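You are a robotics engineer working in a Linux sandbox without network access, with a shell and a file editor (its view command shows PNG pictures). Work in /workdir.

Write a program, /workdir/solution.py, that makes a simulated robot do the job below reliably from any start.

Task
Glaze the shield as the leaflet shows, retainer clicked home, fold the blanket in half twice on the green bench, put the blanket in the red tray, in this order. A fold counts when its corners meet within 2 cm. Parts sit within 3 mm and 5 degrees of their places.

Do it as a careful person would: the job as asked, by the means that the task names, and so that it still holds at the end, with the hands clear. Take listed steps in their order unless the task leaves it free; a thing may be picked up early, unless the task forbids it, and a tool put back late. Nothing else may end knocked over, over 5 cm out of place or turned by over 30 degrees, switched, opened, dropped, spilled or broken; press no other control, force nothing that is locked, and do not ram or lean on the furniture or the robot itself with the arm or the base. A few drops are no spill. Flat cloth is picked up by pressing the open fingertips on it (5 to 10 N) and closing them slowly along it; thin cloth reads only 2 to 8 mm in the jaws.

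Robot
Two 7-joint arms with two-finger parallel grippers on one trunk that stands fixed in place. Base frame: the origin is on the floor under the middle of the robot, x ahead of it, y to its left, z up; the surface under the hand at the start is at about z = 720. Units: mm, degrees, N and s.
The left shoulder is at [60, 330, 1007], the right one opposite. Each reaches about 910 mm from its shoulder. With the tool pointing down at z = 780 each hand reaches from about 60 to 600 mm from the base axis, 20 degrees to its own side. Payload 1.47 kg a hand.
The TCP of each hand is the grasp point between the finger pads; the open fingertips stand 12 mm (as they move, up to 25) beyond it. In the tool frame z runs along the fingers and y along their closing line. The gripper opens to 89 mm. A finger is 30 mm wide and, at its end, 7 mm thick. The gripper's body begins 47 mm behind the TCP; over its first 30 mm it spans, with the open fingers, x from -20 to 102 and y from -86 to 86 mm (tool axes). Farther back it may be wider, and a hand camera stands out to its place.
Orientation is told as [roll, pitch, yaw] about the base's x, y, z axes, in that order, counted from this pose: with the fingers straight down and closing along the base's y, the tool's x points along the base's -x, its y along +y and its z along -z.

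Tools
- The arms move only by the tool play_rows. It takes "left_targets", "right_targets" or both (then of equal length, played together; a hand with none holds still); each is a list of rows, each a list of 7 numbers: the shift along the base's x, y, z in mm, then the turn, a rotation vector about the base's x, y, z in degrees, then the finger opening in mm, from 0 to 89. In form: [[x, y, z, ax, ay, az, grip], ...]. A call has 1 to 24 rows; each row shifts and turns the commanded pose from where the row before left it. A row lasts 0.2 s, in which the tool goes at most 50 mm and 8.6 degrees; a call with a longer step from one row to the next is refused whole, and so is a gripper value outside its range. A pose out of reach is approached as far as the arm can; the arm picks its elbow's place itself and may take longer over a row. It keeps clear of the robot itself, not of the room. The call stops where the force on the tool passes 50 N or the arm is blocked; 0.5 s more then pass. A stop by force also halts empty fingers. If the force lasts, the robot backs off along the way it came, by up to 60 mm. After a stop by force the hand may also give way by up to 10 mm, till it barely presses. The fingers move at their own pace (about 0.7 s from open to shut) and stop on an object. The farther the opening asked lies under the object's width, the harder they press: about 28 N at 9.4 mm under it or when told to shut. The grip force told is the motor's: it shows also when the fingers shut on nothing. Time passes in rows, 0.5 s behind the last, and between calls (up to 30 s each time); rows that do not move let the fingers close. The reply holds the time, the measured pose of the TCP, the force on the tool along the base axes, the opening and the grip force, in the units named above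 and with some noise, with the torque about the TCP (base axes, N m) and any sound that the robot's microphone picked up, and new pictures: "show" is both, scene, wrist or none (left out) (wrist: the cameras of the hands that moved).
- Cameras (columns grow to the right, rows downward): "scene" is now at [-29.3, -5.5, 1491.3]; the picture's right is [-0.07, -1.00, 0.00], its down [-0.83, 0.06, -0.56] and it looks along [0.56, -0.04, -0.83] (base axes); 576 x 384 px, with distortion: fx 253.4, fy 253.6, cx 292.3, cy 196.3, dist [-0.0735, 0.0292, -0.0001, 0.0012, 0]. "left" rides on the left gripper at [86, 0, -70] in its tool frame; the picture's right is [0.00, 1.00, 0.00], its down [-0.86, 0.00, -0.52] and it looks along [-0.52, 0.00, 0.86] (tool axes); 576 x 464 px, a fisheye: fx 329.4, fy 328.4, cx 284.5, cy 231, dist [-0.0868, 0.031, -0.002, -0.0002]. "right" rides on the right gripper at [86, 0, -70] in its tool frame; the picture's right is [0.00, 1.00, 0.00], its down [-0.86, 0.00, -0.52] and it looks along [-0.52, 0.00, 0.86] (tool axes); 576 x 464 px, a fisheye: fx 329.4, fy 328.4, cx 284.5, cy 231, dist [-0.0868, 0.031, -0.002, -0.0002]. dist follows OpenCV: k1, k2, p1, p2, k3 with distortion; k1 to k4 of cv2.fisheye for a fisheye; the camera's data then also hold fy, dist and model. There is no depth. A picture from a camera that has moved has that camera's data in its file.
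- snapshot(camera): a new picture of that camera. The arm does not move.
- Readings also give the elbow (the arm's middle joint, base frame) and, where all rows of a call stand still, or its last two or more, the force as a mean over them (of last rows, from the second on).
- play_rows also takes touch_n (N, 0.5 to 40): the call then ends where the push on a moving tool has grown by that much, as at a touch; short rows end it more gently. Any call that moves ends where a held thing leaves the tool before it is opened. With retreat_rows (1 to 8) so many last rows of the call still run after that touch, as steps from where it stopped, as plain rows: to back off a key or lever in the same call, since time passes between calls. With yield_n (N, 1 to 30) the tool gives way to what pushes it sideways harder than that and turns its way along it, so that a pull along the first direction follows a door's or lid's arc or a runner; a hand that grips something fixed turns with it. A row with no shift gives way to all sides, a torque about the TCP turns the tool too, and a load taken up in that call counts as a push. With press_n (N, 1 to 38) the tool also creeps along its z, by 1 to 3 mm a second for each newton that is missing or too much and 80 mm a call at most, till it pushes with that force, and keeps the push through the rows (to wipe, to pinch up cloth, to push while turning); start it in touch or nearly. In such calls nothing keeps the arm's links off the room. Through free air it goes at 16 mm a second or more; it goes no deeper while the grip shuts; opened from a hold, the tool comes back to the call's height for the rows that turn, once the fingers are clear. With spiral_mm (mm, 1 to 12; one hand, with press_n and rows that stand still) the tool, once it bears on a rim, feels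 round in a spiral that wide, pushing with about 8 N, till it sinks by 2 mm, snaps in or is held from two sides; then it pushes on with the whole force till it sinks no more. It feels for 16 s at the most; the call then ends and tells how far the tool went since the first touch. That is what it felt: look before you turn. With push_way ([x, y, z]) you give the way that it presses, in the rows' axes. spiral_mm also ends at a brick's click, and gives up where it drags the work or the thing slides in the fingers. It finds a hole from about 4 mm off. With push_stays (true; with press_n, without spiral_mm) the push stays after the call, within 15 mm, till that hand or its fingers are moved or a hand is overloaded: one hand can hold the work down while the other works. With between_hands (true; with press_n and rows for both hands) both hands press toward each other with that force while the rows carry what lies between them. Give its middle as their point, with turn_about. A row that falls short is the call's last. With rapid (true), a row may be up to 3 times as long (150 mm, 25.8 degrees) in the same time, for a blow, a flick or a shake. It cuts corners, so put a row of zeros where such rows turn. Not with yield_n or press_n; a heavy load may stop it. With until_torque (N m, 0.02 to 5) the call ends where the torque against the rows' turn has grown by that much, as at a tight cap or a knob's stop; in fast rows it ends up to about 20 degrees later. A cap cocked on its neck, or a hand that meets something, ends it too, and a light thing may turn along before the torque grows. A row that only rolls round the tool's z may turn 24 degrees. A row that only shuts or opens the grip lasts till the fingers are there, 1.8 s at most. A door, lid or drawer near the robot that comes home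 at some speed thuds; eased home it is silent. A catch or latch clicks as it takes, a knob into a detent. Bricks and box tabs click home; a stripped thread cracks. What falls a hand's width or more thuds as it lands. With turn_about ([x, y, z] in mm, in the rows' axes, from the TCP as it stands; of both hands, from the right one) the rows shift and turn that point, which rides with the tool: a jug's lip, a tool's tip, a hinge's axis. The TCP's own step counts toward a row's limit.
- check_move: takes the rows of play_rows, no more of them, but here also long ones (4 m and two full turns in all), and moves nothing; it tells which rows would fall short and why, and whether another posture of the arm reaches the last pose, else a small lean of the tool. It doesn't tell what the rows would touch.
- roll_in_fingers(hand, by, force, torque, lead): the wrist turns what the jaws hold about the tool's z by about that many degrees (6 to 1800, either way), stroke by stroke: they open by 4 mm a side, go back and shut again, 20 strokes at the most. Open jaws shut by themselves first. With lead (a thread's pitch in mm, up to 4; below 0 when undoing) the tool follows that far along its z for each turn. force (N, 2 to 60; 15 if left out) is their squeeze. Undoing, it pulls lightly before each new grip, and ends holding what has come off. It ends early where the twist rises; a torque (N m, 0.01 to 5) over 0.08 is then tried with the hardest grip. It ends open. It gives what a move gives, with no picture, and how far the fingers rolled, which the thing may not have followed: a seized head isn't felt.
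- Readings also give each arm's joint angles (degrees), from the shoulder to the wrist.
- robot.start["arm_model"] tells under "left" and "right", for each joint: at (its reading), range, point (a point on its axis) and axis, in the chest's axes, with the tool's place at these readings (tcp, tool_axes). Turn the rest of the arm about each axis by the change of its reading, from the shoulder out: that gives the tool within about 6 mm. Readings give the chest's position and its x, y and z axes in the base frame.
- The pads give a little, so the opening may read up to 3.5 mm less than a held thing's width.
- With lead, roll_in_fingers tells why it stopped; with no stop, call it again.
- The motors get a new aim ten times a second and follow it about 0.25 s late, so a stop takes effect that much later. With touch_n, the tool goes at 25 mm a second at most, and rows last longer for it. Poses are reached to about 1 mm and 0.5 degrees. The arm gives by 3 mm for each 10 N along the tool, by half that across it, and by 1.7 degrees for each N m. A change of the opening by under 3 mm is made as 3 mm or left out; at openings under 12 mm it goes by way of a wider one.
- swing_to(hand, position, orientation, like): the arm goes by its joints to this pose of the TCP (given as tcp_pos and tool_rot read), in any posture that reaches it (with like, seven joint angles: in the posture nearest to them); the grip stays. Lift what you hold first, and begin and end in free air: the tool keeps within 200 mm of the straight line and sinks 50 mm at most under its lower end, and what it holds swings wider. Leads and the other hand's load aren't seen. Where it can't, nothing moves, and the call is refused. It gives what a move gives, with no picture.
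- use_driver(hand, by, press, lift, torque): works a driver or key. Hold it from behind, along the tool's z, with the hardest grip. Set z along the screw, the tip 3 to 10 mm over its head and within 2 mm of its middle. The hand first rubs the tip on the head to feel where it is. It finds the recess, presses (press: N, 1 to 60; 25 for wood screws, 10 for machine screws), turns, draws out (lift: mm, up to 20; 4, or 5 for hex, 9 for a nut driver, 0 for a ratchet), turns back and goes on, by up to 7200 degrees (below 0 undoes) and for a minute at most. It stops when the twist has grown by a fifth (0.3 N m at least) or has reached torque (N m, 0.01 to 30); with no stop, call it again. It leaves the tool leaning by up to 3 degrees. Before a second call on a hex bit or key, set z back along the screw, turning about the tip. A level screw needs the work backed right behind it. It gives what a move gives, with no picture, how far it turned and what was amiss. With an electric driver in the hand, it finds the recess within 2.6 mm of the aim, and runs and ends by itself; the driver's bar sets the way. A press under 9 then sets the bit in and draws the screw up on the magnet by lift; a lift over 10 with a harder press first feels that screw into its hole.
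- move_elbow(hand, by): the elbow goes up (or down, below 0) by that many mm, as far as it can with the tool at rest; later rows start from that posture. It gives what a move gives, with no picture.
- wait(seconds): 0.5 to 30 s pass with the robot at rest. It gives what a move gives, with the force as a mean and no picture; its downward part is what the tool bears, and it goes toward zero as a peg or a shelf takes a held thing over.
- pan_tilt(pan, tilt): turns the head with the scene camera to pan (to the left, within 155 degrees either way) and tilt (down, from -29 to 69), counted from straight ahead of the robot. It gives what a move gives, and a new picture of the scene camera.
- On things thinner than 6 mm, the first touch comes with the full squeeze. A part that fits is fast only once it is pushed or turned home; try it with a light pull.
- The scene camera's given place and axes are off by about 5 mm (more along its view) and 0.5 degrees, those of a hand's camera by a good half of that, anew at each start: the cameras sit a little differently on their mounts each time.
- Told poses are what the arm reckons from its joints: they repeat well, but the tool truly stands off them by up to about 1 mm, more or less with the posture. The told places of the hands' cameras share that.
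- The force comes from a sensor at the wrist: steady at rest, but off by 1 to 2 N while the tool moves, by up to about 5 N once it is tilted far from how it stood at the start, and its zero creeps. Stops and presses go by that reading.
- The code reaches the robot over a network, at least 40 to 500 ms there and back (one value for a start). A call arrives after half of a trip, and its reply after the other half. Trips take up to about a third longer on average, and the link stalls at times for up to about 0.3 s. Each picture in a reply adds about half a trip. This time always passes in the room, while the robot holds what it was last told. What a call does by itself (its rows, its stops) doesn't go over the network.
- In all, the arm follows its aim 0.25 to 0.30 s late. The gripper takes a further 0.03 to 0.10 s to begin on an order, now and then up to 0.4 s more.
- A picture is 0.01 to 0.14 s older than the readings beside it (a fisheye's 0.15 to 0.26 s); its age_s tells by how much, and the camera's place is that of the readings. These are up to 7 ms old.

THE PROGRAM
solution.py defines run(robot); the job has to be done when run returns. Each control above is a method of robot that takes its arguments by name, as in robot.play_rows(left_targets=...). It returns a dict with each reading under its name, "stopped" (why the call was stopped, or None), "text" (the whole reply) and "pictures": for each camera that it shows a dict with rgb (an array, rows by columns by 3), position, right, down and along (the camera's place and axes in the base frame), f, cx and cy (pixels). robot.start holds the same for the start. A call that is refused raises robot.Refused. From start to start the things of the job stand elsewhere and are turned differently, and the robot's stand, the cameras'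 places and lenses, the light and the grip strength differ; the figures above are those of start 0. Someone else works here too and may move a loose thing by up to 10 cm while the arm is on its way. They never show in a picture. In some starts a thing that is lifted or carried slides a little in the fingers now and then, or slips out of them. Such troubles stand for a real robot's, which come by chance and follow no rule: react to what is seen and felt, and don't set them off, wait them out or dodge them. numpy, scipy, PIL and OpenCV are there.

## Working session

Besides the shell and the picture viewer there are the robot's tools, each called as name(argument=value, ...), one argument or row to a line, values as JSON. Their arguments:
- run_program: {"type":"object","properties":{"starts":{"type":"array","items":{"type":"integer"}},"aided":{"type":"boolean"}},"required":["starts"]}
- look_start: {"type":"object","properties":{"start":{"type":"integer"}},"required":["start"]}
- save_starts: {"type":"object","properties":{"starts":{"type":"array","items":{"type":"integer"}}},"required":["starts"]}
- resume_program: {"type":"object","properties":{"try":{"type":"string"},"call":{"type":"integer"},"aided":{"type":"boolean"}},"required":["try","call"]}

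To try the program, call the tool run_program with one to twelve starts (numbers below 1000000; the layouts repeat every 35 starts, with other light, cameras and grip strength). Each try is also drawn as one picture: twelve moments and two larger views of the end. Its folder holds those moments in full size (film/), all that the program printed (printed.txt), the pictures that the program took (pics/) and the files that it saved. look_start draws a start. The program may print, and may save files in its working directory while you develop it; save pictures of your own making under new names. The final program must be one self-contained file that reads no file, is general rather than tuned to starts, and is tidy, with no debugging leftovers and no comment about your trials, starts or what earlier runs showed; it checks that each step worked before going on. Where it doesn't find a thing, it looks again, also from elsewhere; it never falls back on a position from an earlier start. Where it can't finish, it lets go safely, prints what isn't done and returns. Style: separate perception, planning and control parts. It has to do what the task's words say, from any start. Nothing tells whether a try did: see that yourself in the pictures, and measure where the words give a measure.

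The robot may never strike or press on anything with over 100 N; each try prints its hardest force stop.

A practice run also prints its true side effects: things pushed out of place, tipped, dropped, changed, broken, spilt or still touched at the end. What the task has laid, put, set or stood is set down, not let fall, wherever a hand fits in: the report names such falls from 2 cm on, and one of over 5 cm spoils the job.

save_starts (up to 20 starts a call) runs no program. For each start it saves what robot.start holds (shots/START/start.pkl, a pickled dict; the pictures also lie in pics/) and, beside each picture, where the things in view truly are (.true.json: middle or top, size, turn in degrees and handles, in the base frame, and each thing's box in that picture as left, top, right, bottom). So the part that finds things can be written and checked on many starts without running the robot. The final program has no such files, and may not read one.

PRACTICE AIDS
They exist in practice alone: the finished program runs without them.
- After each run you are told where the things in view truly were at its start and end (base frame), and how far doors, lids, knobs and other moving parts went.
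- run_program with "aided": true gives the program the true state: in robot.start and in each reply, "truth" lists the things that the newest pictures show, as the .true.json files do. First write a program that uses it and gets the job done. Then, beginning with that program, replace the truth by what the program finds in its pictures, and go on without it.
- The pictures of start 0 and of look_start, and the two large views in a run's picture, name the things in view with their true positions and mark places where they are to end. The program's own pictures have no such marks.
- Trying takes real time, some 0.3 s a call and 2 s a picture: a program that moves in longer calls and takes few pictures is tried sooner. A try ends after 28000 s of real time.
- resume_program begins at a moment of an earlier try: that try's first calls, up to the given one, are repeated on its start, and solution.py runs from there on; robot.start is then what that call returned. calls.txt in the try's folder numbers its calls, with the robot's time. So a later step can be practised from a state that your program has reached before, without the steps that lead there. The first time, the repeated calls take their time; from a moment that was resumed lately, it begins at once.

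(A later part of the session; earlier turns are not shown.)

```bash
cd /workdir && cat src/j_fold.py
```

```text
class Folder:
    """Spreads the blanket, folds it twice and lays it in the tray."""

    UNTWIST = 1
    BACK = 0
    INSET = 27
    DELTA = 3
    SHORT = 1

    def __init__(self, hands):
        self.hands, self.layout = hands, None
        self.random = np.random.default_rng(0)

    def spy(self, *a):
        pass

    def holding(self, *hands):
        return all(0.9 < self.hands.width(hand) < 25 and self.hands.grip[hand] < 1 for hand in hands or HANDS)

    def overview(self, place, hand=None, height=455.0):
        """A picture from high above the bench, by the camera of the nearer hand if none is named."""
        if hand is None:
            hand = "left" if place[1] > 0 else "right"
            if self.layout is not None:
                self.park(OTHER[hand])
        place = at(np.add(place, (86, 0)), BENCH_Z + height)
        yaw = SIDE[hand] * max(0, SIDE[hand] * bearing(hand, place) + 20)
        return self.hands.travel(hand, reaching(hand, place, yaw), grip=PINCH_OPENING, look=True)

    def find_layout(self):
        for place in ((290, 0), (240, -200), (240, 150)):
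            self.layout = find_layout(self.overview(place))
            if self.layout is not None:
                self.layout = find_layout(self.overview(self.layout.place(10))) or self.layout
                self.locate_tray()
                note("layout", self.layout)
                return
        raise Trouble("the bench's edge and the tray were not found")

    def park(self, hand):
        pose = Pose(at(self.layout.place(110, 340 * SIDE[hand]), BENCH_Z + 230), 90 * SIDE[hand])
        if np.linalg.norm(self.hands.pose(hand).p - pose.p) > 10:
            self.hands.travel(hand, pose, grip=PINCH_OPENING)

    def survey(self, depth=40.0, height=455.0):
        for aside in (0, -200, 200):
            view = self.overview(self.layout.place(depth, aside), height=height)
            outline = Outline(view, Grid(self.layout.place(230, aside), (290, 380), 1.5), self.layout)
            if outline.found:
                self.spy("survey", outline)
                return outline
        raise Trouble("the blanket was not found")

    def look_at(self, hand, place, yaw, height=150.0, half=110.0):
        view = self.hands.look_from(hand, looking_at(hand, at(place, BENCH_Z), height, yaw, slant=0.25),
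                                    grip=PINCH_OPENING)
        return Outline(view, Grid(place, half, half / 110), self.layout)

    def together(self, *steps, **options):
        """Takes both hands through these pairs of poses; tells whether both still hold the blanket."""
        stopped = self.hands.follow({hand: [step[hand] for step in steps] for hand in HANDS}, **options)
        note("together", stopped and stopped[:70], [self.hands.width(h) for h in HANDS])
        return self.holding()

    def approach(self, poses, grip):
        """Brings the empty hands to these poses over the blanket, the higher one last."""
        for hand in sorted(poses, key=lambda hand: self.hands.pose(hand).p[2], reverse=True):
            self.hands.travel(hand, poses[hand], grip=grip)

    def pinch(self, hand, grip, yaw, tries=3):
        """Looks at a place on the rim and pinches it up; tells whether that worked."""
        for attempt in range(tries):
            grip = self.look_at(hand, grip.xy + 8 * grip.inward, yaw).grip_near(grip)
            if grip is None:
                break
            yaw += wrap(heading(grip.inward) + 90 - yaw, 180)
            if self.close_on({hand: pinch_pose(hand, grip, yaw, 4 * attempt)}):
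                return True
        return False

    def close_on(self, poses, lift=28):
        """Lowers the open hands on the cloth and pinches it up; tells whether all of them hold it."""
        hands = self.hands
        if any(finger_room(pose, self.layout) < 3 for pose in poses.values()):
            note("no room")
            return False
        hands.follow({hand: [pose.shifted(dz=70), pose.shifted(dz=16)] for hand, pose in poses.items()},
                     grips=dict.fromkeys(poses, PINCH_OPENING), step=35)
        if all(np.linalg.norm(hands.pose(hand).p - pose.shifted(dz=16).p) < 12 for hand, pose in poses.items()):
            self.gather(poses, PINCH_OPENING, lift)
        missed = [hand for hand in poses if not self.holding(hand) or hands.width(hand) < 1.4]
        if missed:
            self.let_go(*missed)
        return not missed

    def gather(self, poses, opening, lift, press=7):
        """Presses the open fingertips on the cloth and closes them slowly along it."""
        hands = self.hands
        hands.follow({hand: [pose.shifted(dz=-8)] for hand, pose in poses.items()}, step=5, touch_n=3)
        widths = [opening] * 4 * (len(poses) - 1) + [*np.linspace(opening, 0, 4)[1:]]
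        leaning = any(np.linalg.norm(pose.lean) > 5 for pose in poses.values())
        hands.play({hand: [[0] * 6 + [width] for width in widths] for hand in poses}, press_n=press,
                   **({"push_way": [0, 0, -1]} if leaning else {}))
        hands.follow({hand: [hands.pose(hand).shifted(dz=lift)] for hand in poses}, step=15)
        note("pinch", [(hand, pose.p.round().tolist(), pose.lean.round().tolist(), hands.width(hand)) for hand, pose in poses.items()])

    def let_go(self, *hands, opening=PINCH_OPENING):
        self.hands.set_grip(dict.fromkeys(hands, opening), rate=opening / 2 + 1, rest=0)
        ways = {}
        for hand in hands:
            pose = self.hands.pose(hand)
            back = pose.shifted(*(-45 * pose.axes[:, 2]))
            tips = self.hands.tips(hand) + back.p - pose.p
            ways[hand] = [back, reaching(hand, at(tips, max(tips[2], BENCH_Z + 130)), pose.yaw,
                                         pose.lean * (len(hands) > 1))]
        self.hands.follow(ways)

    def free_hands(self):
        """Opens the hands that are shut on nothing; returns those that hold the blanket."""
        for hand in HANDS:
            if not self.holding(hand) and self.hands.grip[hand] < 1:
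                self.let_go(hand)
        return [hand for hand in HANDS if self.holding(hand)]

    def take_tip(self, dice):
        choice = choose_tip(self.survey(10), self.layout, dice)
        if choice is not None:
            hand, grip = choice
            self.park(OTHER[hand])
            self.pinch(hand, grip, closing_yaw(hand, grip, HANG_YAWS[hand]))

    def draw_out(self, holder):
        """Lifts the blanket by one hand and draws it out on the bench; returns the end that trails."""
        hands, free, side = self.hands, OTHER[holder], SIDE[holder]
        self.park(free)
        way = [(self.layout.place(200, -90 * side), 230), (self.layout.place(190, -140 * side), 420),
               (self.layout.place(190, 190 * side), 140)]
        hands.go(holder, *(reaching(holder, at(place, BENCH_Z + height), 90 * side) for place, height in way))
        if not self.holding(holder):
            return None
        outline = self.look_at(free, self.layout.place(190, -90 * side), -90 * side, 240, 200)
        return choose_far_tip(free, outline, self.layout, hands.tips(holder))

    def hang(self, height, yaws, lean, reach):
        """Lifts the blanket clear of the bench and draws it taut; returns the hands' distance, or None."""
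        hands, goal = self.hands, self.layout.place(130)
        tips = {hand: hands.tips(hand) for hand in HANDS}
        line, centre = (tips["left"] - tips["right"])[:2], (tips["left"] + tips["right"])[:2] / 2
        span, start = max(np.linalg.norm(line) - 8, 170), {hand: hands.pose(hand).yaw for hand in HANDS}
        steps = [pair_poses(centre + share * (goal - centre), rise * height, span,
                            {hand: start[hand] + share * (yaws[hand] - start[hand]) for hand in HANDS},
                            lean * (1 + share) / 2, heading(line) + share * wrap(90 - heading(line)))
                 for share, rise in ((0.15, 0.4), (0.55, 0.75), (1.0, 1.0))]
        if not (self.together(*steps) and self.together(pair_poses(goal, height, min(span + reach, 440), yaws, lean),
                                                         step=5, touch_n=3)):
            return None
        span = np.linalg.norm(hands.tips("left") - hands.tips("right"))
        note("stretched", span)
        return span - 8

    def sway(self, span, yaws, *way, **options):
        """Takes the hanging blanket along a way given as depth on the bench, height and inward lean."""
        return self.together(*(pair_poses(self.layout.place(depth), height, span, yaws, lean)
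                               for depth, height, lean in way), **options)

    def spread(self):
        """Goes from corner to corner of the blanket till a whole edge trails; returns that end."""
        hands, draped = self.hands, False
        for turn in range(24):
            self.spy("turn")
            holders = self.free_hands()
            if not holders:
                self.take_tip(lambda: self.random.uniform(0, 8 * turn))
                draped = False
                continue
            holder, free, grip = holders[0], OTHER[holders[0]], None
            if draped:
                view = self.overview(self.layout.place(20, 60 * SIDE[free]), free, 370)
                outline = Outline(view, Grid(self.layout.place(200), (250, 300), 1.25), self.layout)
                end = outline.end(180)
                grip = choose_neighbour(free, outline, self.layout, hands.tips(holder))
                self.spy("survey", outline, [] if grip is None else [grip])
                note("end", width_of(end))
                if is_whole(end):
                    self.let_go(holder)
                    return end
            yaws = {**HANG_YAWS, holder: HANG_YAWS[holder] * (1 if grip is None or not self.UNTWIST else 3)}
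            keeper, grip = (holder, self.draw_out(holder)) if grip is None else (free, grip)
            draped = False
            if grip is not None and self.pinch(free, grip, closing_yaw(free, grip, HANG_YAWS[free])):
                span = self.hang(390, yaws, 30, 130)
                draped = span and self.sway(span, yaws, (-55, 390, 30), (-55, 240, 30), (60, 180, 30), (345, 120, 25),
                                            (375, 30, 12))
                if draped:
                    self.let_go(OTHER[keeper])
        raise Trouble("the blanket could not be spread")

    def take_sides(self, grips):
        """Pinches up a ridge on both side edges at once."""
        for _ in range(2):
            poses = {hand: pinch_pose(hand, grips[hand], closing_yaw(hand, grips[hand], HANG_YAWS[hand]))
                     for hand in HANDS if not self.holding(hand)}
            self.approach({hand: pose.shifted(dz=110) for hand, pose in poses.items()}, PINCH_OPENING)
            if self.close_on(poses):
                return True
        return False

    def touch(self, hand, pose, opening):
        """Sets the fingertips down on the blanket."""
        self.hands.travel(hand, pose.shifted(dz=90), grip=opening)
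        self.hands.go(hand, pose.shifted(dz=16))
        self.hands.go(hand, pose.shifted(dz=-10), step=5, touch_n=3)

    def sweep(self, end):
        """Strokes out the corners of an end that lie turned in, while the other hand holds the blanket down."""
        hands = self.hands
        for hand in needs_sweep(end):
            path, holder = sweep_path(hand, end), OTHER[hand]
            spot = end.corners[hand] + 200 * end.sides[hand] + 250 * inward_of(end, hand)
            self.park(hand)
            self.touch(holder, reaching(holder, at(spot, BENCH_Z + 4), 270 * SIDE[holder]), 0.0)
            hands.rest(holder, press_n=7, push_stays=True)
            hands.travel(hand, path[0].shifted(dz=30), grip=0.0)
            hands.go(hand, *path, step=22, rest=5)
            hands.follow({each: [hands.pose(each).shifted(dz=110)] for each in HANDS})
            self.spy("swept")
        return bool(needs_sweep(end))

    def pull(self, place, shift, twist=0.0):
        """Slides the blanket along under the fingertips of the nearer hand; to turn it, they are spread."""
        hands, hand = self.hands, "left" if place[1] > 0 else "right"
        opening = 70.0 * bool(twist)
        goal = reaching(hand, at(place + shift, BENCH_Z + 4), 180 * SIDE[hand] - twist / 2, opening=opening)
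        self.park(OTHER[hand])
        self.touch(hand, goal.shifted(*-shift), opening)
        pose = hands.pose(hand).shifted(*shift)
        hands.go(hand, Pose(pose.p, pose.yaw + twist, pose.lean), step=14, twist=6, press_n=5)
        hands.go(hand, hands.pose(hand).shifted(dz=90))

    def crease(self, hand, grip, inward=(0.0, 0.0)):
        """Pinches up a ridge and strokes it flat again; from then on the cloth tends to bend up there."""
        hands = self.hands
        pose = pinch_pose(hand, grip, closing_yaw(hand, grip, 135 * SIDE[hand]))
        self.park(OTHER[hand])
        self.touch(hand, pose, PINCH_OPENING)
        widths = PINCH_OPENING * np.array([3, 3, 2, 1, 0, 0, 0, 0, 0, 0, 0, 1, 2, 3, 3]) / 3
        hands.play({hand: [[*np.multiply(inward, (before - width) / 2), 0, 0, 0, 0, width]
                           for before, width in zip(widths, widths[1:])]}, press_n=7)
        hands.go(hand, hands.pose(hand).shifted(dz=90))
        self.spy("creased")

    def lay_open(self, end):
        """Hangs the blanket up by its near end and lays it down towards the robot, the hem over the bench's edge."""
        span = self.take_sides(side_grips(end, HEM)) and self.hang(350, HANG_YAWS, 6, 40)
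        if not (span and self.sway(span, HANG_YAWS, (300, 350, 6), (345, 330, 6), (150, 170, 6), (-12, 52, 0),
                                   (-12, 10, 0))):
            return
        self.let_go(*HANDS)
        far = self.survey().end(0)
        self.sweep(far)
        depth = 315 if far is None else np.mean([corner[0] for corner in far.corners.values()]) - self.layout.front
        note("far depth", depth, far and far.cuts)
        self.pull(self.layout.place(225), np.array([np.clip(BLANKET + 27 - depth, 70, 135), 0.0]))

    def turn_over(self, end):
        """Hangs the blanket up by its near end and draws it over the bench's edge, the other side up."""
        span = self.take_sides(side_grips(end, HEM)) and self.hang(350, HANG_YAWS, 6, 40)
        if span and self.sway(span, HANG_YAWS, (-55, 350, 6), (-55, 220, 6), (60, 160, 6), (310, 100, 6), (345, 15, 0)):
            self.let_go(*HANDS)

    def clear_sides(self, end):
        """Draws the blanket away from what keeps the hands off its sides; returns its near end then, or None."""
        for _ in range(3):
            if not is_whole(end):
                break
            blocked = hindered(side_grips(end, HEM), self.layout)
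            if not blocked:
                return end
            corner = end.corners[blocked[0]]
            spot = corner + 70 * inward_of(end, blocked[0]) + 40 * end.sides[blocked[0]]
            if self.layout.room(spot) < 30:
                break
            note("clear", blocked)
            self.pull(spot, self.layout.place(40, SIDE[blocked[0]] * BLANKET / 2) - corner)
            end = self.survey().end(180)
        return None

    def flatten(self):
        """Lays the blanket out with all four corners showing; returns the middles of its sides."""
        end, turned = None, False
        for _ in range(12):
            self.spy("turn")
            if end is None:
                end, turned = self.spread(), False
                if not self.SHORT:
                    end = self.clear_sides(end)
                    if end is not None:
                        self.lay_open(end)
                        end = None if self.free_hands() else self.survey().end(180)
            end = self.clear_sides(end)
            if end is None:
                continue
            if not turned:
                self.crease(*hem_grip(end))
            (self.lay_open if turned else self.turn_over)(end)
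            end, turned = None, not turned
            if self.free_hands():
                continue
            outline = self.survey()
            if not turned and self.sweep(outline.end(180)):
                outline = self.survey()
            if not turned and middle_grips(outline):
                corner = corner_grip(outline.end(180), "left")
                self.crease("left", corner, corner.inward)
                outline = self.survey()
                grips = middle_grips(outline)
                if grips and not hindered(grips, self.layout):
                    return grips
            end = outline.end(180)
        raise Trouble("the blanket could not be laid flat")

    def first_fold(self, grips):
        """Lifts the blanket by the middles of its sides and draws both halves over the bench's edge."""
        span = self.take_sides(grips) and self.hang(225, HANG_YAWS, 4, 40)
        if not (span and self.sway(span, HANG_YAWS, (-55, 225, 4), (-55, 140, 4), (40, 100, 4), (190, 50, 0),
                                   (205, 10, 0))):
            return False
        self.spy("placed")
        self.let_go(*HANDS)
        return True

    def take_both_plies(self, poses):
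        """Pinches up a ridge, then takes it anew at its foot, which gets the lower ply deep into the jaws too."""
        hands = self.hands
        if not self.close_on(poses, lift=12) or hands.width("right") < 3.6:
            return False
        self.spy("gripped")
        for opening in (44, 26):
            hands.set_grip(dict.fromkeys(HANDS, opening), rate=20, rest=0)
            self.gather(poses, opening, 12, press=10)
            self.spy("gripped")
            if self.holding() and 3.8 < hands.width("right") < 8.5:
                return True
        return False

    def smooth_out(self, poses):
        """Undoes a pinch by opening the fingers while they press on the cloth."""
        held = [hand for hand in poses if self.holding(hand)]
        if held:
            self.hands.follow({hand: [poses[hand].shifted(dz=-8)] for hand in held}, step=5, touch_n=3)
            self.hands.play({hand: [[0] * 6 + [width] for width in (0, 0, 15, 30, PINCH_OPENING)] for hand in held},
                            press_n=7)
            self.let_go(*held)
            self.spy("smoothed")

    def second_fold(self, strip):
        """Lifts the strip by the middles of its long edges and lays both halves down sideways."""
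        hands, layout = self.hands, self.layout
        angle = wrap(heading(strip.axis) - 90, 180)
        self.park("right")
        for inset in self.INSET + np.array([0, 6]):
            span = strip.size[1] - 20 - inset
            centre = strip.centre + (inset - 20) / 2 * towards(angle) + self.DELTA * towards(angle + 90)
            poses = tandem_poses(centre, 0, span, angle, PINCH_OPENING)
            hands.travel("left", poses["left"].shifted(dz=110), grip=PINCH_OPENING)
            hands.travel("right", poses["right"].shifted(-40, 0, 110), grip=PINCH_OPENING)
            if self.take_both_plies(poses):
                break
            self.smooth_out(poses)
        else:
            return False
        depth, start = min(225, 572 - layout.front), min(190, 270 - layout.middle)
        if not self.together(tandem_poses(centre, 100, span, angle),
                             tandem_poses(layout.place(depth, start), 197, span, lean=self.BACK), step=35):
            return False
        self.spy("lifted")
        way = ((12, 174, 1), (80, 147, 1), (150, 102, 1), (235, 48, 1), (268, 24, 1), (270, 13, 1))
        if not self.together(*(tandem_poses(layout.place(depth, start - ahead), height, span, lean=back * self.BACK)
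                               for ahead, height, back in way), step=30):
            return False
        self.spy("placed")
        self.let_go(*HANDS, opening=20)
        return True

    def locate_tray(self):
        pose = looking_at("right", at(self.layout.tray.centre, BENCH_Z), 380, -90, slant=0.2)
        self.park("left")
        grid, red = find_tray(self.hands.travel("right", pose, grip=PINCH_OPENING, look=True), TRAY_RIM_Z)
        if red is not None and np.abs(enclose(grid, red).size - 2 * TRAY_HALF).max() < 25:
            self.layout = self.layout._replace(tray=enclose(grid, red))

    def feel_front(self, y):
        """Finds the bench's front edge by touch."""
        hands, place = self.hands, np.array([self.layout.front, y])
        hands.travel("right", ledge_pose(place + (-14, 0), 90, WIDE), grip=WIDE)
        hands.go("right", ledge_pose(place + (-14, 0), -10, WIDE), step=20)
        if hands.go("right", ledge_pose(place + (16, 0), -10, WIDE), step=6, touch_n=2):
            front = hands.tips("right")[0] - WIDE / 2 * np.cos(np.radians(LEDGE_LEAN))
            note("face", front, self.layout.front)
            self.layout = self.layout._replace(front=front)
        hands.go("right", ledge_pose(place + (-8, 0), -10, WIDE), ledge_pose(place + (-8, 0), 130, WIDE), step=25)

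    def take_ledge(self, y):
        """Grips all plies of the crease that stands out over the bench's front; tells whether that worked."""
        hands, place = self.hands, np.array([self.layout.front - 3, y])
        hands.travel("right", ledge_pose(place + (-38, 0), 90, WIDE), grip=WIDE)
        hands.go("right", *(ledge_pose(place + (depth, 0), height, WIDE)
                            for depth, height in ((-38, 4), (-22, -16), (-6, -28), (0, -26), (0, 3))), step=15, rest=1)
        hands.shut_along("right", {width: ledge_pose(place, 3, width) for width in (WIDE, 65, 50, 40, 30, 22, 14, 7)})
        note("ledge", hands.width("right"), np.round(hands.reply["right_joint angles"]))
        self.spy("gripped")
        if self.holding("right") and hands.width("right") > 4:
            hands.go("right", *lifting_path(place), step=25)
            return self.holding("right")
        self.let_go("right")
        return False

    def stow(self, packet):
        """Turns the folded blanket's crease out over the bench's edge, takes it there and lays it in the tray."""
        hands = self.hands
        self.locate_tray()
        y = max(-40, self.layout.right + 115)
        self.feel_front(y)
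        goal, twist = np.array([self.layout.front - OVERHANG + packet.size.mean() / 2, y]), -90
        for _ in range(3):
            self.pull(packet.centre, goal - packet.centre, twist - wrap(heading(packet.axis), 90))
            self.park("left")
            outline = self.look_at("right", goal, -90, 230, 170)
            self.spy("survey", outline)
            if not outline.found:
                return False
            packet, twist = outline.patch, 0
            note("at ledge", packet.centre - goal, wrap(heading(packet.axis), 90))
            if abs(packet.centre[0] - goal[0]) < 11 and abs(wrap(heading(packet.axis), 90)) < 8:
                break
        if not self.take_ledge(packet.centre[1]):
            return False
        path = towing_path(self.layout.tray)
        hands.go("right", *path[:3], step=25, rest=3)
        self.spy("lifted")
        hands.go("right", *path[3:], step=22)
        self.spy("placed")
        self.let_go("right", opening=34)
        return True

    def stowed(self):
        """The outline of what lies in and around the tray."""
        self.locate_tray()
        view = self.hands.view("right")
        return Outline(view, Grid(self.layout.tray.centre, 240, 1.25), self.layout, BENCH_Z + 8)

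    def fetch_back(self, outline):
        """Takes a blanket that lies badly in the tray out again."""
        hands, tray = self.hands, self.layout.tray
        spot = tray.centre + np.clip(outline.centre - tray.centre, -60, 60)
        pose = reaching("right", at(spot, BENCH_Z + 8), -90, opening=PINCH_OPENING)
        hands.travel("right", pose.shifted(dz=110), grip=PINCH_OPENING)
        hands.go("right", pose.shifted(dz=35))
        self.gather({"right": pose}, PINCH_OPENING, 28)
        hands.go("right", reaching("right", at(spot, BENCH_Z + 380), -90))

    def fold_and_stow(self):
        for attempt in range(6):
            slack = 7 + 1.5 * attempt
            if not self.free_hands():
                self.find_layout()
            strip = self.first_fold(self.flatten()) and folded_patch(self.survey(30, 380), BLANKET, slack)
            packet = strip and self.second_fold(strip) and folded_patch(self.survey(60, 380), BLANKET / 2, slack)
            note("ROUND", attempt, bool(strip), bool(packet))
            if packet and self.stow(packet):
                outline = self.stowed()
                self.spy("survey", outline)
                if not outline.found:
                    continue
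                inside = max(self.layout.outside_tray(point) for point in outline.rim) < 0
                if inside and folded_patch(outline, BLANKET / 2, slack + 5):
                    return
                if self.layout.outside_tray(outline.centre) < 0:
                    self.fetch_back(outline)
        raise Trouble("the blanket is not folded neatly in the tray")
```

run_program(
  starts=[71,72,73,74,75,76,77,78,79,80,81,82],
  aided=true,
)

```text
start 71: the program ran to its end; ended at 690 s after 304 calls; force stops 0; side effects: none; picture: runs/038_start71/film.png
truly, at the start (base frame, mm): cover lens middle [433.0, 214.0, 733.0], turned 7.0 degrees; cover lens middle [437.0, 389.0, 733.0], turned -3.0 degrees; filter lens middle [435.0, 305.0, 733.0], turned 0.0 degrees; lens retainer middle [488.0, 111.0, 726.0], turned -4.0 degrees; blanket middle [554.0, -92.0, 741.0], its own corners [[569.0, -10.0, 721.0], [670.0, -113.0, 721.0], [469.0, -205.0, 721.0], [435.0, -8.0, 722.0]], 27% lying open; green bench top [695.0, -20.0, 720.0], turned -90.0 degrees; blanket tray top [610.0, -410.0, 724.0], turned -90.0 degrees; red tray middle [610.0, -410.0, 737.0], turned -90.0 degrees
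truly, at the end (base frame, mm): cover lens middle [605.0, 310.0, 739.0], turned -89.0 degrees; filter lens middle [606.0, 311.0, 736.0], turned -89.0 degrees; lens retainer middle [606.0, 310.0, 747.0], turned -89.0 degrees; blanket middle [611.0, -406.0, 728.0], its own corners [[700.0, -503.0, 726.0], [706.0, -495.0, 725.0], [702.0, -504.0, 729.0], [700.0, -504.0, 727.0]], 26% lying open; green bench top [695.0, -20.0, 720.0], turned -90.0 degrees; blanket tray top [610.0, -410.0, 724.0], turned -90.0 degrees; hand shield middle [704.0, 313.0, 744.0], turned -89.0 degrees; red tray middle [610.0, -410.0, 737.0], turned -90.0 degrees; leaflet middle [891.0, -392.0, 853.0], turned -91.0 degrees
The shield is glazed and the folded blanket lies in the tray.

start 72: the program ran to its end; ended at 659 s after 266 calls; force stops 0; side effects: none; picture: runs/038_start72/film.png
truly, at the start (base frame, mm): cover lens middle [441.0, 328.0, 733.0], turned -1.0 degrees; cover lens middle [437.0, 484.0, 733.0], turned -4.0 degrees; filter lens middle [444.0, 402.0, 733.0], turned 4.0 degrees; lens retainer middle [491.0, 211.0, 726.0], turned 3.0 degrees; blanket middle [612.0, -17.0, 739.0], its own corners [[651.0, 52.0, 721.0], [747.0, -47.0, 721.0], [519.0, -110.0, 721.0], [543.0, 121.0, 722.0]], 33% lying open; green bench top [695.0, 80.0, 720.0], turned -90.0 degrees; blanket tray top [610.0, -310.0, 724.0], turned -90.0 degrees; hand shield middle [706.0, 415.0, 744.0], turned -90.0 degrees
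truly, at the end (base frame, mm): cover lens middle [603.0, 410.0, 739.0], turned -89.0 degrees; filter lens middle [605.0, 411.0, 736.0], turned -89.0 degrees; lens retainer middle [604.0, 410.0, 747.0], turned -89.0 degrees; blanket middle [686.0, 117.0, 729.0], its own corners [[685.0, -99.0, 721.0], [595.0, 132.0, 721.0], [670.0, 302.0, 759.0], [553.0, 159.0, 730.0]], 35% lying open; green bench top [695.0, 80.0, 720.0], turned -90.0 degrees; blanket tray top [610.0, -310.0, 724.0], turned -90.0 degrees; hand shield middle [703.0, 412.0, 744.0], turned -89.0 degrees; leaflet middle [868.0, -282.0, 853.0], turned -92.0 degrees; red tray middle [610.0, -310.0, 737.0], turned -90.0 degrees
Not done: folding the blanket and laying it in the tray (time)

start 73: the program ran to its end; ended at 532 s after 202 calls; force stops 0; side effects: none; picture: runs/038_start73/film.png
truly, at the start (base frame, mm): cover lens middle [397.0, 322.0, 733.0], turned 0.0 degrees; cover lens middle [378.0, 491.0, 733.0], turned -3.0 degrees; filter lens middle [385.0, 405.0, 733.0], turned 0.0 degrees; lens retainer middle [469.0, 208.0, 726.0], turned -16.0 degrees; blanket middle [582.0, -11.0, 739.0], its own corners [[601.0, 52.0, 721.0], [700.0, -44.0, 724.0], [485.0, -77.0, 721.0], [461.0, 114.0, 721.0]], 32% lying open; green bench top [645.0, 80.0, 720.0], turned -90.0 degrees; blanket tray top [560.0, -310.0, 724.0], turned -90.0 degrees; hand shield middle [656.0, 415.0, 744.0], turned -90.0 degrees; red tray middle [560.0, -310.0, 737.0], turned -90.0 degrees; leaflet middle [852.0, -173.0, 853.0], turned -85.0 degrees
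truly, at the end (base frame, mm): cover lens middle [554.0, 410.0, 739.0], turned -89.0 degrees; filter lens middle [555.0, 411.0, 736.0], turned -89.0 degrees; lens retainer middle [555.0, 411.0, 747.0], turned -89.0 degrees; blanket middle [529.0, 70.0, 724.0], its own corners [[697.0, -91.0, 735.0], [405.0, 45.0, 739.0], [311.0, 227.0, 721.0], [696.0, 254.0, 723.0]], 76% lying open; green bench top [645.0, 80.0, 720.0], turned -90.0 degrees; blanket tray top [560.0, -311.0, 724.0], turned -90.0 degrees; hand shield middle [654.0, 413.0, 744.0], turned -89.0 degrees; leaflet middle [852.0, -173.0, 853.0], turned -85.0 degrees
Not done: folding the blanket and laying it in the tray (time)

start 74: the program ran to its end; ended at 710 s after 295 calls; force stops 0; side effects: none; picture: runs/038_start74/film.png
truly, at the start (base frame, mm): cover lens middle [387.0, 315.0, 733.0], turned 0.0 degrees; cover lens middle [385.0, 490.0, 733.0], turned 0.0 degrees; filter lens middle [380.0, 410.0, 733.0], turned 6.0 degrees; lens retainer middle [453.0, 227.0, 726.0], turned -166.0 degrees; blanket middle [548.0, -16.0, 741.0], its own corners [[566.0, 42.0, 721.0], [659.0, -49.0, 726.0], [458.0, -101.0, 721.0], [420.0, 114.0, 722.0]], 33% lying open; green bench top [645.0, 80.0, 720.0], turned -90.0 degrees; blanket tray top [560.0, -310.0, 724.0], turned -90.0 degrees; hand shield middle [656.0, 415.0, 744.0], turned -90.0 degrees; red tray middle [560.0, -310.0, 737.0], turned -90.0 degrees
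truly, at the end (base frame, mm): cover lens middle [555.0, 409.0, 739.0], turned -88.0 degrees; filter lens middle [555.0, 409.0, 736.0], turned -88.0 degrees; lens retainer middle [555.0, 409.0, 747.0], turned 92.0 degrees; blanket middle [502.0, 50.0, 724.0], its own corners [[407.0, 143.0, 721.0], [403.0, 125.0, 721.0], [412.0, 148.0, 731.0], [430.0, 162.0, 721.0]], 27% lying open; green bench top [645.0, 80.0, 720.0], turned -90.0 degrees; blanket tray top [560.0, -310.0, 724.0], turned -90.0 degrees; hand shield middle [654.0, 413.0, 744.0], turned -88.0 degrees; red tray middle [560.0, -310.0, 737.0], turned -90.0 degrees; leaflet middle [878.0, -260.0, 853.0], turned -92.0 degrees
Not done: folding the blanket and laying it in the tray (time)

start 75: the program ran to its end; ended at 739 s after 353 calls; force stops 0; side effects: none; picture: runs/038_start75/film.png
truly, at the start (base frame, mm): cover lens middle [389.0, 227.0, 733.0], turned 1.0 degrees; cover lens middle [379.0, 389.0, 733.0], turned 8.0 degrees; filter lens middle [390.0, 299.0, 733.0], turned -3.0 degrees; lens retainer middle [560.0, 156.0, 726.0], turned 0.0 degrees; blanket middle [512.0, -114.0, 742.0], its own corners [[534.0, -61.0, 721.0], [631.0, -139.0, 721.0], [427.0, -201.0, 721.0], [432.0, -4.0, 721.0]], 25% lying open; green bench top [645.0, -20.0, 720.0], turned -90.0 degrees; blanket tray top [560.0, -410.0, 724.0], turned -90.0 degrees; red tray middle [560.0, -410.0, 737.0], turned -90.0 degrees; hand shield middle [656.0, 315.0, 744.0], turned -90.0 degrees
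truly, at the end (base frame, mm): cover lens middle [548.0, 313.0, 739.0], turned -90.0 degrees; filter lens middle [547.0, 313.0, 736.0], turned -90.0 degrees; lens retainer middle [548.0, 313.0, 747.0], turned -89.0 degrees; blanket middle [593.0, -43.0, 723.0], its own corners [[632.0, -254.0, 745.0], [377.0, -158.0, 723.0], [512.0, 213.0, 728.0], [580.0, 63.0, 722.0]], 71% lying open; green bench top [645.0, -20.0, 720.0], turned -90.0 degrees; blanket tray top [560.0, -410.0, 724.0], turned -90.0 degrees; leaflet middle [831.0, -294.0, 853.0], turned -95.0 degrees; hand shield middle [647.0, 314.0, 744.0], turned -90.0 degrees; red tray middle [560.0, -410.0, 737.0], turned -90.0 degrees
Not done: folding the blanket and laying it in the tray (time)

start 76: the program ran to its end; ended at 630 s after 276 calls; force stops 1, the hardest at 50 N; side effects: none; picture: runs/038_start76/film.png
truly, at the start (base frame, mm): cover lens middle [385.0, 270.0, 733.0], turned 0.0 degrees; cover lens middle [376.0, 445.0, 733.0], turned 9.0 degrees; filter lens middle [389.0, 351.0, 733.0], turned 7.0 degrees; lens retainer middle [341.0, -7.0, 726.0], turned 102.0 degrees; blanket middle [607.0, -4.0, 742.0], its own corners [[641.0, 69.0, 721.0], [724.0, -49.0, 721.0], [550.0, -109.0, 721.0], [536.0, 102.0, 721.0]], 24% lying open; blanket tray top [560.0, -360.0, 724.0], turned -90.0 degrees; hand shield middle [656.0, 365.0, 744.0], turned -90.0 degrees
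truly, at the end (base frame, mm): cover lens middle [554.0, 360.0, 739.0], turned -89.0 degrees; filter lens middle [555.0, 360.0, 736.0], turned -89.0 degrees; lens retainer middle [554.0, 361.0, 747.0], turned 91.0 degrees; blanket middle [630.0, 32.0, 725.0], its own corners [[567.0, -164.0, 721.0], [574.0, -161.0, 721.0], [561.0, 234.0, 721.0], [560.0, 220.0, 725.0]], 34% lying open; green bench top [645.0, 30.0, 720.0], turned -90.0 degrees; blanket tray top [560.0, -360.0, 724.0], turned -90.0 degrees; hand shield middle [653.0, 362.0, 744.0], turned -89.0 degrees; leaflet middle [863.0, -323.0, 853.0], turned -87.0 degrees; red tray middle [560.0, -360.0, 737.0], turned -90.0 degrees
Not done: folding the blanket and laying it in the tray (time)

start 77: the program ran to its end; ended at 580 s after 257 calls; force stops 1, the hardest at 50 N; side effects: none; picture: runs/038_start77/film.png
truly, at the start (base frame, mm): cover lens middle [435.0, 220.0, 733.0], turned 0.0 degrees; cover lens middle [438.0, 395.0, 733.0], turned -5.0 degrees; filter lens middle [426.0, 313.0, 733.0], turned 1.0 degrees; lens retainer middle [428.0, 126.0, 726.0], turned -36.0 degrees; blanket middle [541.0, -102.0, 737.0], its own corners [[570.0, -38.0, 721.0], [659.0, -133.0, 721.0], [426.0, -156.0, 721.0], [463.0, 32.0, 722.0]], 31% lying open; green bench top [695.0, -20.0, 720.0], turned -90.0 degrees; blanket tray top [610.0, -410.0, 724.0], turned -90.0 degrees; hand shield middle [706.0, 315.0, 744.0], turned -90.0 degrees
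truly, at the end (base frame, mm): cover lens middle [605.0, 311.0, 739.0], turned -89.0 degrees; filter lens middle [605.0, 311.0, 736.0], turned -89.0 degrees; lens retainer middle [605.0, 311.0, 747.0], turned -89.0 degrees; blanket middle [612.0, -408.0, 728.0], its own corners [[700.0, -509.0, 733.0], [699.0, -503.0, 734.0], [704.0, -499.0, 725.0], [699.0, -507.0, 725.0]], 26% lying open; green bench top [695.0, -20.0, 720.0], turned -90.0 degrees; blanket tray top [610.0, -410.0, 724.0], turned -90.0 degrees; hand shield middle [704.0, 313.0, 744.0], turned -89.0 degrees; red tray middle [610.0, -410.0, 737.0], turned -90.0 degrees; leaflet middle [935.0, -362.0, 853.0], turned -92.0 degrees
The shield is glazed and the folded blanket lies in the tray.

start 78: the program ran to its end; ended at 635 s after 265 calls; force stops 0; side effects: none; picture: runs/038_start78/film.png
truly, at the start (base frame, mm): cover lens middle [485.0, 270.0, 733.0], turned 0.0 degrees; cover lens middle [488.0, 443.0, 733.0], turned 0.0 degrees; filter lens middle [488.0, 348.0, 733.0], turned 3.0 degrees; lens retainer middle [495.0, 165.0, 726.0], turned 4.0 degrees; blanket middle [649.0, -25.0, 738.0], its own corners [[675.0, 24.0, 721.0], [769.0, -67.0, 725.0], [571.0, -74.0, 721.0], [516.0, 112.0, 721.0]], 34% lying open; green bench top [745.0, 30.0, 720.0], turned -90.0 degrees; blanket tray top [660.0, -360.0, 724.0], turned -90.0 degrees; hand shield middle [756.0, 365.0, 744.0], turned -90.0 degrees
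truly, at the end (base frame, mm): cover lens middle [653.0, 361.0, 739.0], turned -89.0 degrees; filter lens middle [652.0, 361.0, 736.0], turned -89.0 degrees; lens retainer middle [652.0, 361.0, 747.0], turned -89.0 degrees; blanket middle [617.0, 20.0, 722.0], its own corners [[424.0, -165.0, 721.0], [449.0, 221.0, 722.0], [689.0, 198.0, 723.0], [707.0, -170.0, 723.0]], 83% lying open; green bench top [745.0, 30.0, 720.0], turned -90.0 degrees; blanket tray top [660.0, -360.0, 724.0], turned -90.0 degrees; red tray middle [660.0, -360.0, 737.0], turned -90.0 degrees
Not done: folding the blanket and laying it in the tray (time)

start 79: the program ran to its end; ended at 678 s after 293 calls; force stops 0; side effects: none; picture: runs/038_start79/film.png
truly, at the start (base frame, mm): cover lens middle [477.0, 271.0, 733.0], turned -3.0 degrees; cover lens middle [477.0, 444.0, 733.0], turned 0.0 degrees; filter lens middle [483.0, 357.0, 733.0], turned 3.0 degrees; lens retainer middle [496.0, 159.0, 726.0], turned -8.0 degrees; blanket middle [637.0, -28.0, 740.0], its own corners [[658.0, 48.0, 721.0], [754.0, -54.0, 721.0], [529.0, -105.0, 721.0], [545.0, 89.0, 722.0]], 29% lying open; green bench top [745.0, 30.0, 720.0], turned -90.0 degrees; blanket tray top [660.0, -360.0, 724.0], turned -90.0 degrees
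truly, at the end (base frame, mm): cover lens middle [654.0, 361.0, 739.0], turned -89.0 degrees; filter lens middle [655.0, 361.0, 736.0], turned -89.0 degrees; lens retainer middle [655.0, 361.0, 747.0], turned -89.0 degrees; blanket middle [668.0, -358.0, 727.0], its own corners [[760.0, -457.0, 727.0], [757.0, -449.0, 733.0], [763.0, -446.0, 725.0], [762.0, -452.0, 725.0]], 25% lying open; green bench top [745.0, 30.0, 720.0], turned -90.0 degrees; blanket tray top [660.0, -360.0, 724.0], turned -90.0 degrees; hand shield middle [753.0, 363.0, 744.0], turned -89.0 degrees; red tray middle [660.0, -360.0, 737.0], turned -90.0 degrees; leaflet middle [940.0, -351.0, 853.0], turned -91.0 degrees
The shield is glazed and the folded blanket lies in the tray.

start 80: the program ran to its end; ended at 328 s after 146 calls; force stops 0; side effects: none; picture: runs/038_start80/film.png
truly, at the start (base frame, mm): cover lens middle [378.0, 319.0, 733.0], turned -13.0 degrees; cover lens middle [380.0, 490.0, 733.0], turned 14.0 degrees; filter lens middle [392.0, 407.0, 733.0], turned 4.0 degrees; lens retainer middle [427.0, 229.0, 726.0], turned -1.0 degrees; blanket middle [518.0, -18.0, 742.0], its own corners [[548.0, 44.0, 721.0], [640.0, -63.0, 721.0], [426.0, -76.0, 721.0], [472.0, 95.0, 721.0]], 25% lying open; green bench top [645.0, 80.0, 720.0], turned -90.0 degrees; blanket tray top [560.0, -310.0, 724.0], turned -90.0 degrees; hand shield middle [656.0, 415.0, 744.0], turned -90.0 degrees; red tray middle [560.0, -310.0, 737.0], turned -90.0 degrees
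truly, at the end (base frame, mm): cover lens middle [555.0, 409.0, 739.0], turned -88.0 degrees; filter lens middle [555.0, 411.0, 736.0], turned -88.0 degrees; lens retainer middle [547.0, 410.0, 750.0], turned 2.0 degrees; blanket middle [518.0, -18.0, 742.0], its own corners [[548.0, 44.0, 721.0], [640.0, -63.0, 721.0], [426.0, -76.0, 721.0], [472.0, 95.0, 721.0]], 25% lying open; green bench top [645.0, 80.0, 720.0], turned -90.0 degrees; blanket tray top [560.0, -310.0, 724.0], turned -90.0 degrees; hand shield middle [654.0, 413.0, 744.0], turned -88.0 degrees; red tray middle [560.0, -310.0, 737.0], turned -90.0 degrees
Not done: glazing the shield; folding the blanket and laying it in the tray (no retainer was found)

start 81: the program ran to its end; ended at 573 s after 248 calls; force stops 0; side effects: none; picture: runs/038_start81/film.png
truly, at the start (base frame, mm): cover lens middle [482.0, 223.0, 733.0], turned 1.0 degrees; cover lens middle [480.0, 384.0, 733.0], turned -5.0 degrees; filter lens middle [488.0, 312.0, 733.0], turned -3.0 degrees; lens retainer middle [522.0, 122.0, 726.0], turned 37.0 degrees; blanket middle [724.0, -97.0, 740.0], its own corners [[745.0, -25.0, 721.0], [839.0, -127.0, 721.0], [608.0, -160.0, 721.0], [659.0, 23.0, 722.0]], 27% lying open; green bench top [745.0, -20.0, 720.0], turned -90.0 degrees; blanket tray top [660.0, -410.0, 724.0], turned -90.0 degrees
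truly, at the end (base frame, mm): cover lens middle [653.0, 311.0, 739.0], turned -89.0 degrees; filter lens middle [654.0, 311.0, 736.0], turned -89.0 degrees; lens retainer middle [654.0, 311.0, 747.0], turned -89.0 degrees; blanket middle [691.0, -26.0, 724.0], its own corners [[604.0, 225.0, 725.0], [474.0, -141.0, 721.0], [716.0, -225.0, 736.0], [688.0, 68.0, 723.0]], 70% lying open; green bench top [745.0, -20.0, 720.0], turned -90.0 degrees; blanket tray top [660.0, -410.0, 724.0], turned -90.0 degrees; hand shield middle [753.0, 313.0, 744.0], turned -89.0 degrees; leaflet middle [944.0, -394.0, 853.0], turned -95.0 degrees; red tray middle [660.0, -410.0, 737.0], turned -90.0 degrees
Not done: folding the blanket and laying it in the tray (time)

start 82: the program ran to its end; ended at 520 s after 226 calls; force stops 0; side effects: none; picture: runs/038_start82/film.png
truly, at the start (base frame, mm): cover lens middle [392.0, 213.0, 733.0], turned -1.0 degrees; cover lens middle [388.0, 391.0, 733.0], turned 3.0 degrees; filter lens middle [391.0, 310.0, 733.0], turned 6.0 degrees; lens retainer middle [483.0, 94.0, 726.0], turned 2.0 degrees; blanket middle [543.0, -93.0, 740.0], its own corners [[599.0, -3.0, 721.0], [661.0, -141.0, 723.0], [472.0, -123.0, 734.0], [501.0, 52.0, 721.0]], 30% lying open; green bench top [645.0, -20.0, 720.0], turned -90.0 degrees; blanket tray top [560.0, -410.0, 724.0], turned -90.0 degrees; hand shield middle [656.0, 315.0, 744.0], turned -90.0 degrees; red tray middle [560.0, -410.0, 737.0], turned -90.0 degrees
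truly, at the end (base frame, mm): cover lens middle [551.0, 310.0, 739.0], turned -89.0 degrees; filter lens middle [552.0, 311.0, 736.0], turned -89.0 degrees; lens retainer middle [551.0, 311.0, 747.0], turned -89.0 degrees; blanket middle [613.0, -90.0, 728.0], its own corners [[424.0, -253.0, 740.0], [592.0, -167.0, 733.0], [628.0, 113.0, 747.0], [618.0, -152.0, 723.0]], 34% lying open; green bench top [645.0, -20.0, 720.0], turned -90.0 degrees; hand shield middle [650.0, 313.0, 744.0], turned -89.0 degrees; leaflet middle [846.0, -396.0, 853.0], turned -85.0 degrees; red tray middle [560.0, -410.0, 737.0], turned -90.0 degrees
Not done: folding the blanket and laying it in the tray (time)
```

```bash
cd /workdir && python3 my/cs.py 038 71 72 73 74 2>&1 | cut -c1-260
```

```text
71 glazed 0)] 189.40 w 338 e0 e391 
   #176 w1237 sq [394.9 400.6 399.1 397.3] [5.4 5.6 5.3 8.4] z[1, 1, 1, 18] d8 
   #185 w1280 sq [396.5 400. 396.6 398.8] [14.3 5.8 4.2 8.6] z[1, 1, 1, 1] d14 
   #233 w1631 sq [381.8 403.1 398.9 400.6] [ 2. 1.9 10.5 8.4] z[1, 8, 1, 3] d9 
   #243 w1667 sq [383.3 403.1 396.4 399.6] [ 2.6 1.8 10.3 8.2] z[1, 8, 1, 3] d8 
      #257 w1794 patch [409.5 206.9] 0.968 gaps [2, 390, 4, 391, 392, 389] z[1, 10, 1, 1] 
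      #278 w2047 patch [210.  208.4] 0.965 gaps [8, 14, 6, 5, 9, 13] z[1, 1, 2, 2] ROUND 0 True True ledge 7.90 
      #302 w2268 patch [208.2 208. ] 0.964 gaps [10, 9, 2, 1, 2, 10] z[6, 5, 9, 7] FINISHED 2270
72 glazed 0)] 347.30 w 617 e0 e347 e334 e362 e0 FINISHED 2222
73 glazed 0)] 196.70 w 352 e0 e280 e0 e0 e0 e0 e278 FINISHED 2192
74 glazed 0)] 203.20 w 355 e0 e393 
   #190 w1345 sq [393.7 398.9 397.4 397. ] [3.5 5.6 5.6 8.5] z[5, 1, 1, 17] d5 
   #197 w1388 sq [396.1 399.2 395.1 397.9] [13.8 6. 5.4 8.6] z[5, 1, 1, 1] d10 
   #247 w1790 sq [384.1 397.8 394.9 399.9] [ 2.6 2.3 10.7 7.7] z[1, 4, 1, 1] d5 
   #254 w1825 sq [389.7 397.5 388.7 399.5] [ 3.2 4. 10. 7. ] z[1, 4, 1, 1] d2 
      #268 w1961 patch [402.5 205.1] 0.965 gaps [2, 390, 2, 390, 392, 388] z[2, 6, 5, 1] 
      #287 w2225 patch [217.5 216. ] 0.927 gaps [18, 24, 22, 29, 7, 45] z[1, 1, 11, 1] ROUND 0 True False FINISHED 2250
```

```bash
cd /workdir && cat src/x_a.py && cat my/cs.py && cat my/f2.py
```

```text
def parts(robot): return [(u['name'][:6], u['centre'], u['yaw'], u['tilt']) for n in ('cover lens', 'filter lens', 'lens retainer', 'hand shield') for u in robot.get(n)]
def draw(o, marks=(), truth=()):
    im = o.top.astype(np.uint8)[::-1, ::-1, ::-1].copy(); H, W = im.shape[:2]
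    def px(p): c = o.grid.cell(p); return (int(W - 1 - c[1] + .5), int(H - 1 - c[0] + .5))
    for p, s in zip(o.rim, o.seen):
        if not s: cv2.circle(im, px(p), 0, (0, 0, 255), 1)
    for m in marks: cv2.circle(im, px(m), 6, (255, 0, 255), 2)
    for k, m in enumerate(truth): cv2.putText(im, str(k), (px(m)[0] - 4, px(m)[1] + 4), 0, 0.45, (0, 255, 255), 1)
    for w in (0, 180):
        e = o.end(w) if o.area > 8000 else None
        for h in (HANDS if e else ()): cv2.drawMarker(im, px(e.corners[h]), (0, 255, 0), cv2.MARKER_CROSS, 12, 1)
    for v in o.vertices:
        cv2.line(im, px(v.xy), px(v.xy + v.inward * 15), (255, 255, 0), 1)
        q = px(v.xy); cv2.putText(im, '%d/%d %d %d' % (v.angle, v.blunt, *v.runs), (min(max(q[0] - 40, 0), im.shape[1] - 110), max(q[1] - 8, 10)), 0, 0.38, (255, 255, 255), 1)
    return im
def gaps(c):
    c = np.array(c)[:, :2]; return [int(np.linalg.norm(c[a] - c[b])) for a, b in ((0, 1), (1, 2), (2, 3), (3, 0), (0, 2), (1, 3))]
class DevFolder(Folder):
    LIMIT = 1e9
    def spy(s, what, o=None, grips=()):
        r = s.hands.robot
        if what == 'turn':
            if time.time() - T0 > s.LIMIT: raise Trouble('time')
            return
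        if what in ('placed', 'gripped', 'creased'): s.hands.play({h: [[0] * 6 + [s.hands.grip[h]]] for h in HANDS}, show='wrist')
        try: c = r.corners()
        except Exception: c = np.zeros((0, 3))
        note('##', what, 'call', r.n, 't', s.hands.reply['time_s'], 'w', int(time.time() - T0), c.astype(int).tolist(), gaps(c) if len(c) else '', *([s.hands.tips(h).round() for h in HANDS] if what in ('placed', 'lifted') else [o.patch.size, round(o.patch.fill, 2)] if what == 'survey' and o.area > 300 else []))
        if what == 'survey':
            os.makedirs('o', exist_ok=True); cv2.imwrite('o/%03d.png' % r.n, draw(o, [g.xy for g in grips], c))
def begin(robot):
    H = Hands(robot); note('S', robot.shield())
    H.swing('right', Pose([380, -400, 1100], -90)); H.swing('left', Pose([480, 330, 1100], 180))
    return H
def glazing(robot, H, G=None):
    G = G or Glazier(H)
    try: G.glaze()
    finally:
        G.look_at(G.pocket.centre, 100, 90); note('END', parts(robot), H.reply['time_s'])
def clear_retainer(robot, H):
    t = robot.get('lens retainer')[0]; c = np.array(t['centre']); y = workable_yaw('left', c, t['yaw'], 180); S = robot.shield()
    H.hurry('left', Pose(at(c, 830), y), grip=75); H.go('left', Pose(at(c, 748), y)); H.set_grip({'left': 38})
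    g = S + (-280, 190); H.go('left', Pose(at(c, 830), y), Pose(at(g, 830), 180), Pose(at(g, 750), 180)); H.set_grip({'left': 65}); H.hurry('left', Pose(at(g, 950), 180))
"""compact cloth story: cs.py batch [starts]"""
import sys,glob,re,ast,numpy as np
b=sys.argv[1]
for d in sorted(glob.glob('/workdir/runs/%s_start*'%b),key=lambda d:int(d.split('start')[-1])):
    k=d.split('start')[-1]
    if sys.argv[2:] and k not in sys.argv[2:]: continue
    out=[]; L=open(d+'/log.txt').read().split('\n'); last=None; ends=0; w=0
    for l in L:
        m=re.match(r'## (\w+) call (\d+) t (\S+) w (\d+) (\[\[.*?\]\]) (\[.*?\])',l)
        if m: last=np.array(ast.literal_eval(m.group(5))); call=m.group(2); w=m.group(4); g=ast.literal_eval(m.group(6))
        if l.startswith('GLAZED'): out.append('glazed '+l[-16:])
        elif l.startswith('end '): out.append('e%.0f'%float(l.split()[1]))
        elif l.startswith('square'): out.append('\n   #%s w%s sq %s z%s d%d'%(call,w,re.sub(r'\s+',' ',l[7:]),(last[:,2]-720).tolist(),g[4]-g[5]))
        elif l.startswith('patch'): out.append('\n      #%s w%s %s gaps %s z%s'%(call,w,l,g,(last[:,2]-720).tolist()))
        elif l.startswith(('ROUND','clear','no room','ledge','FINISHED','CRASH')): out.append(' '.join(l.split()[:4 if l[0]=='R' else 2]))
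        elif l.startswith('## smoothed'): out.append('SMOOTH')
    print(k,' '.join(out))
import sys,glob,re
b=sys.argv[1]
for d in sorted(glob.glob('/workdir/runs/%s_start*'%b),key=lambda d:int(d.split('start')[-1])):
    k=d.split('start')[-1]
    if sys.argv[2:] and k not in sys.argv[2:]: continue
    on=False; prev=''
    for l in open(d+'/log.txt').read().split('\n'):
        if l.startswith('patch [4'): on=True; print('==',k,re.sub(r' t \S+ w \d+','',prev)[10:].replace(' ',''))
        elif l.startswith('ROUND'): on=False
        elif on and l.startswith('pinch'):
            m=re.findall(r"\('(\w)\w+', \[(\S+), (\S+), \S+\], \[(\S+), (\S+)\], (\S+?)\)",l); print('   ',*['%s(%d,%d) lean %d w%s'%(a,float(x),float(y),float(ly),w) for a,x,y,lx,ly,w in m],end=' ')
        elif on and l.startswith('##'): print(l.split()[1],l.split()[3],re.search(r'\[\[.*?\]\]',l).group(0).replace(' ',''))
        prev=l
```

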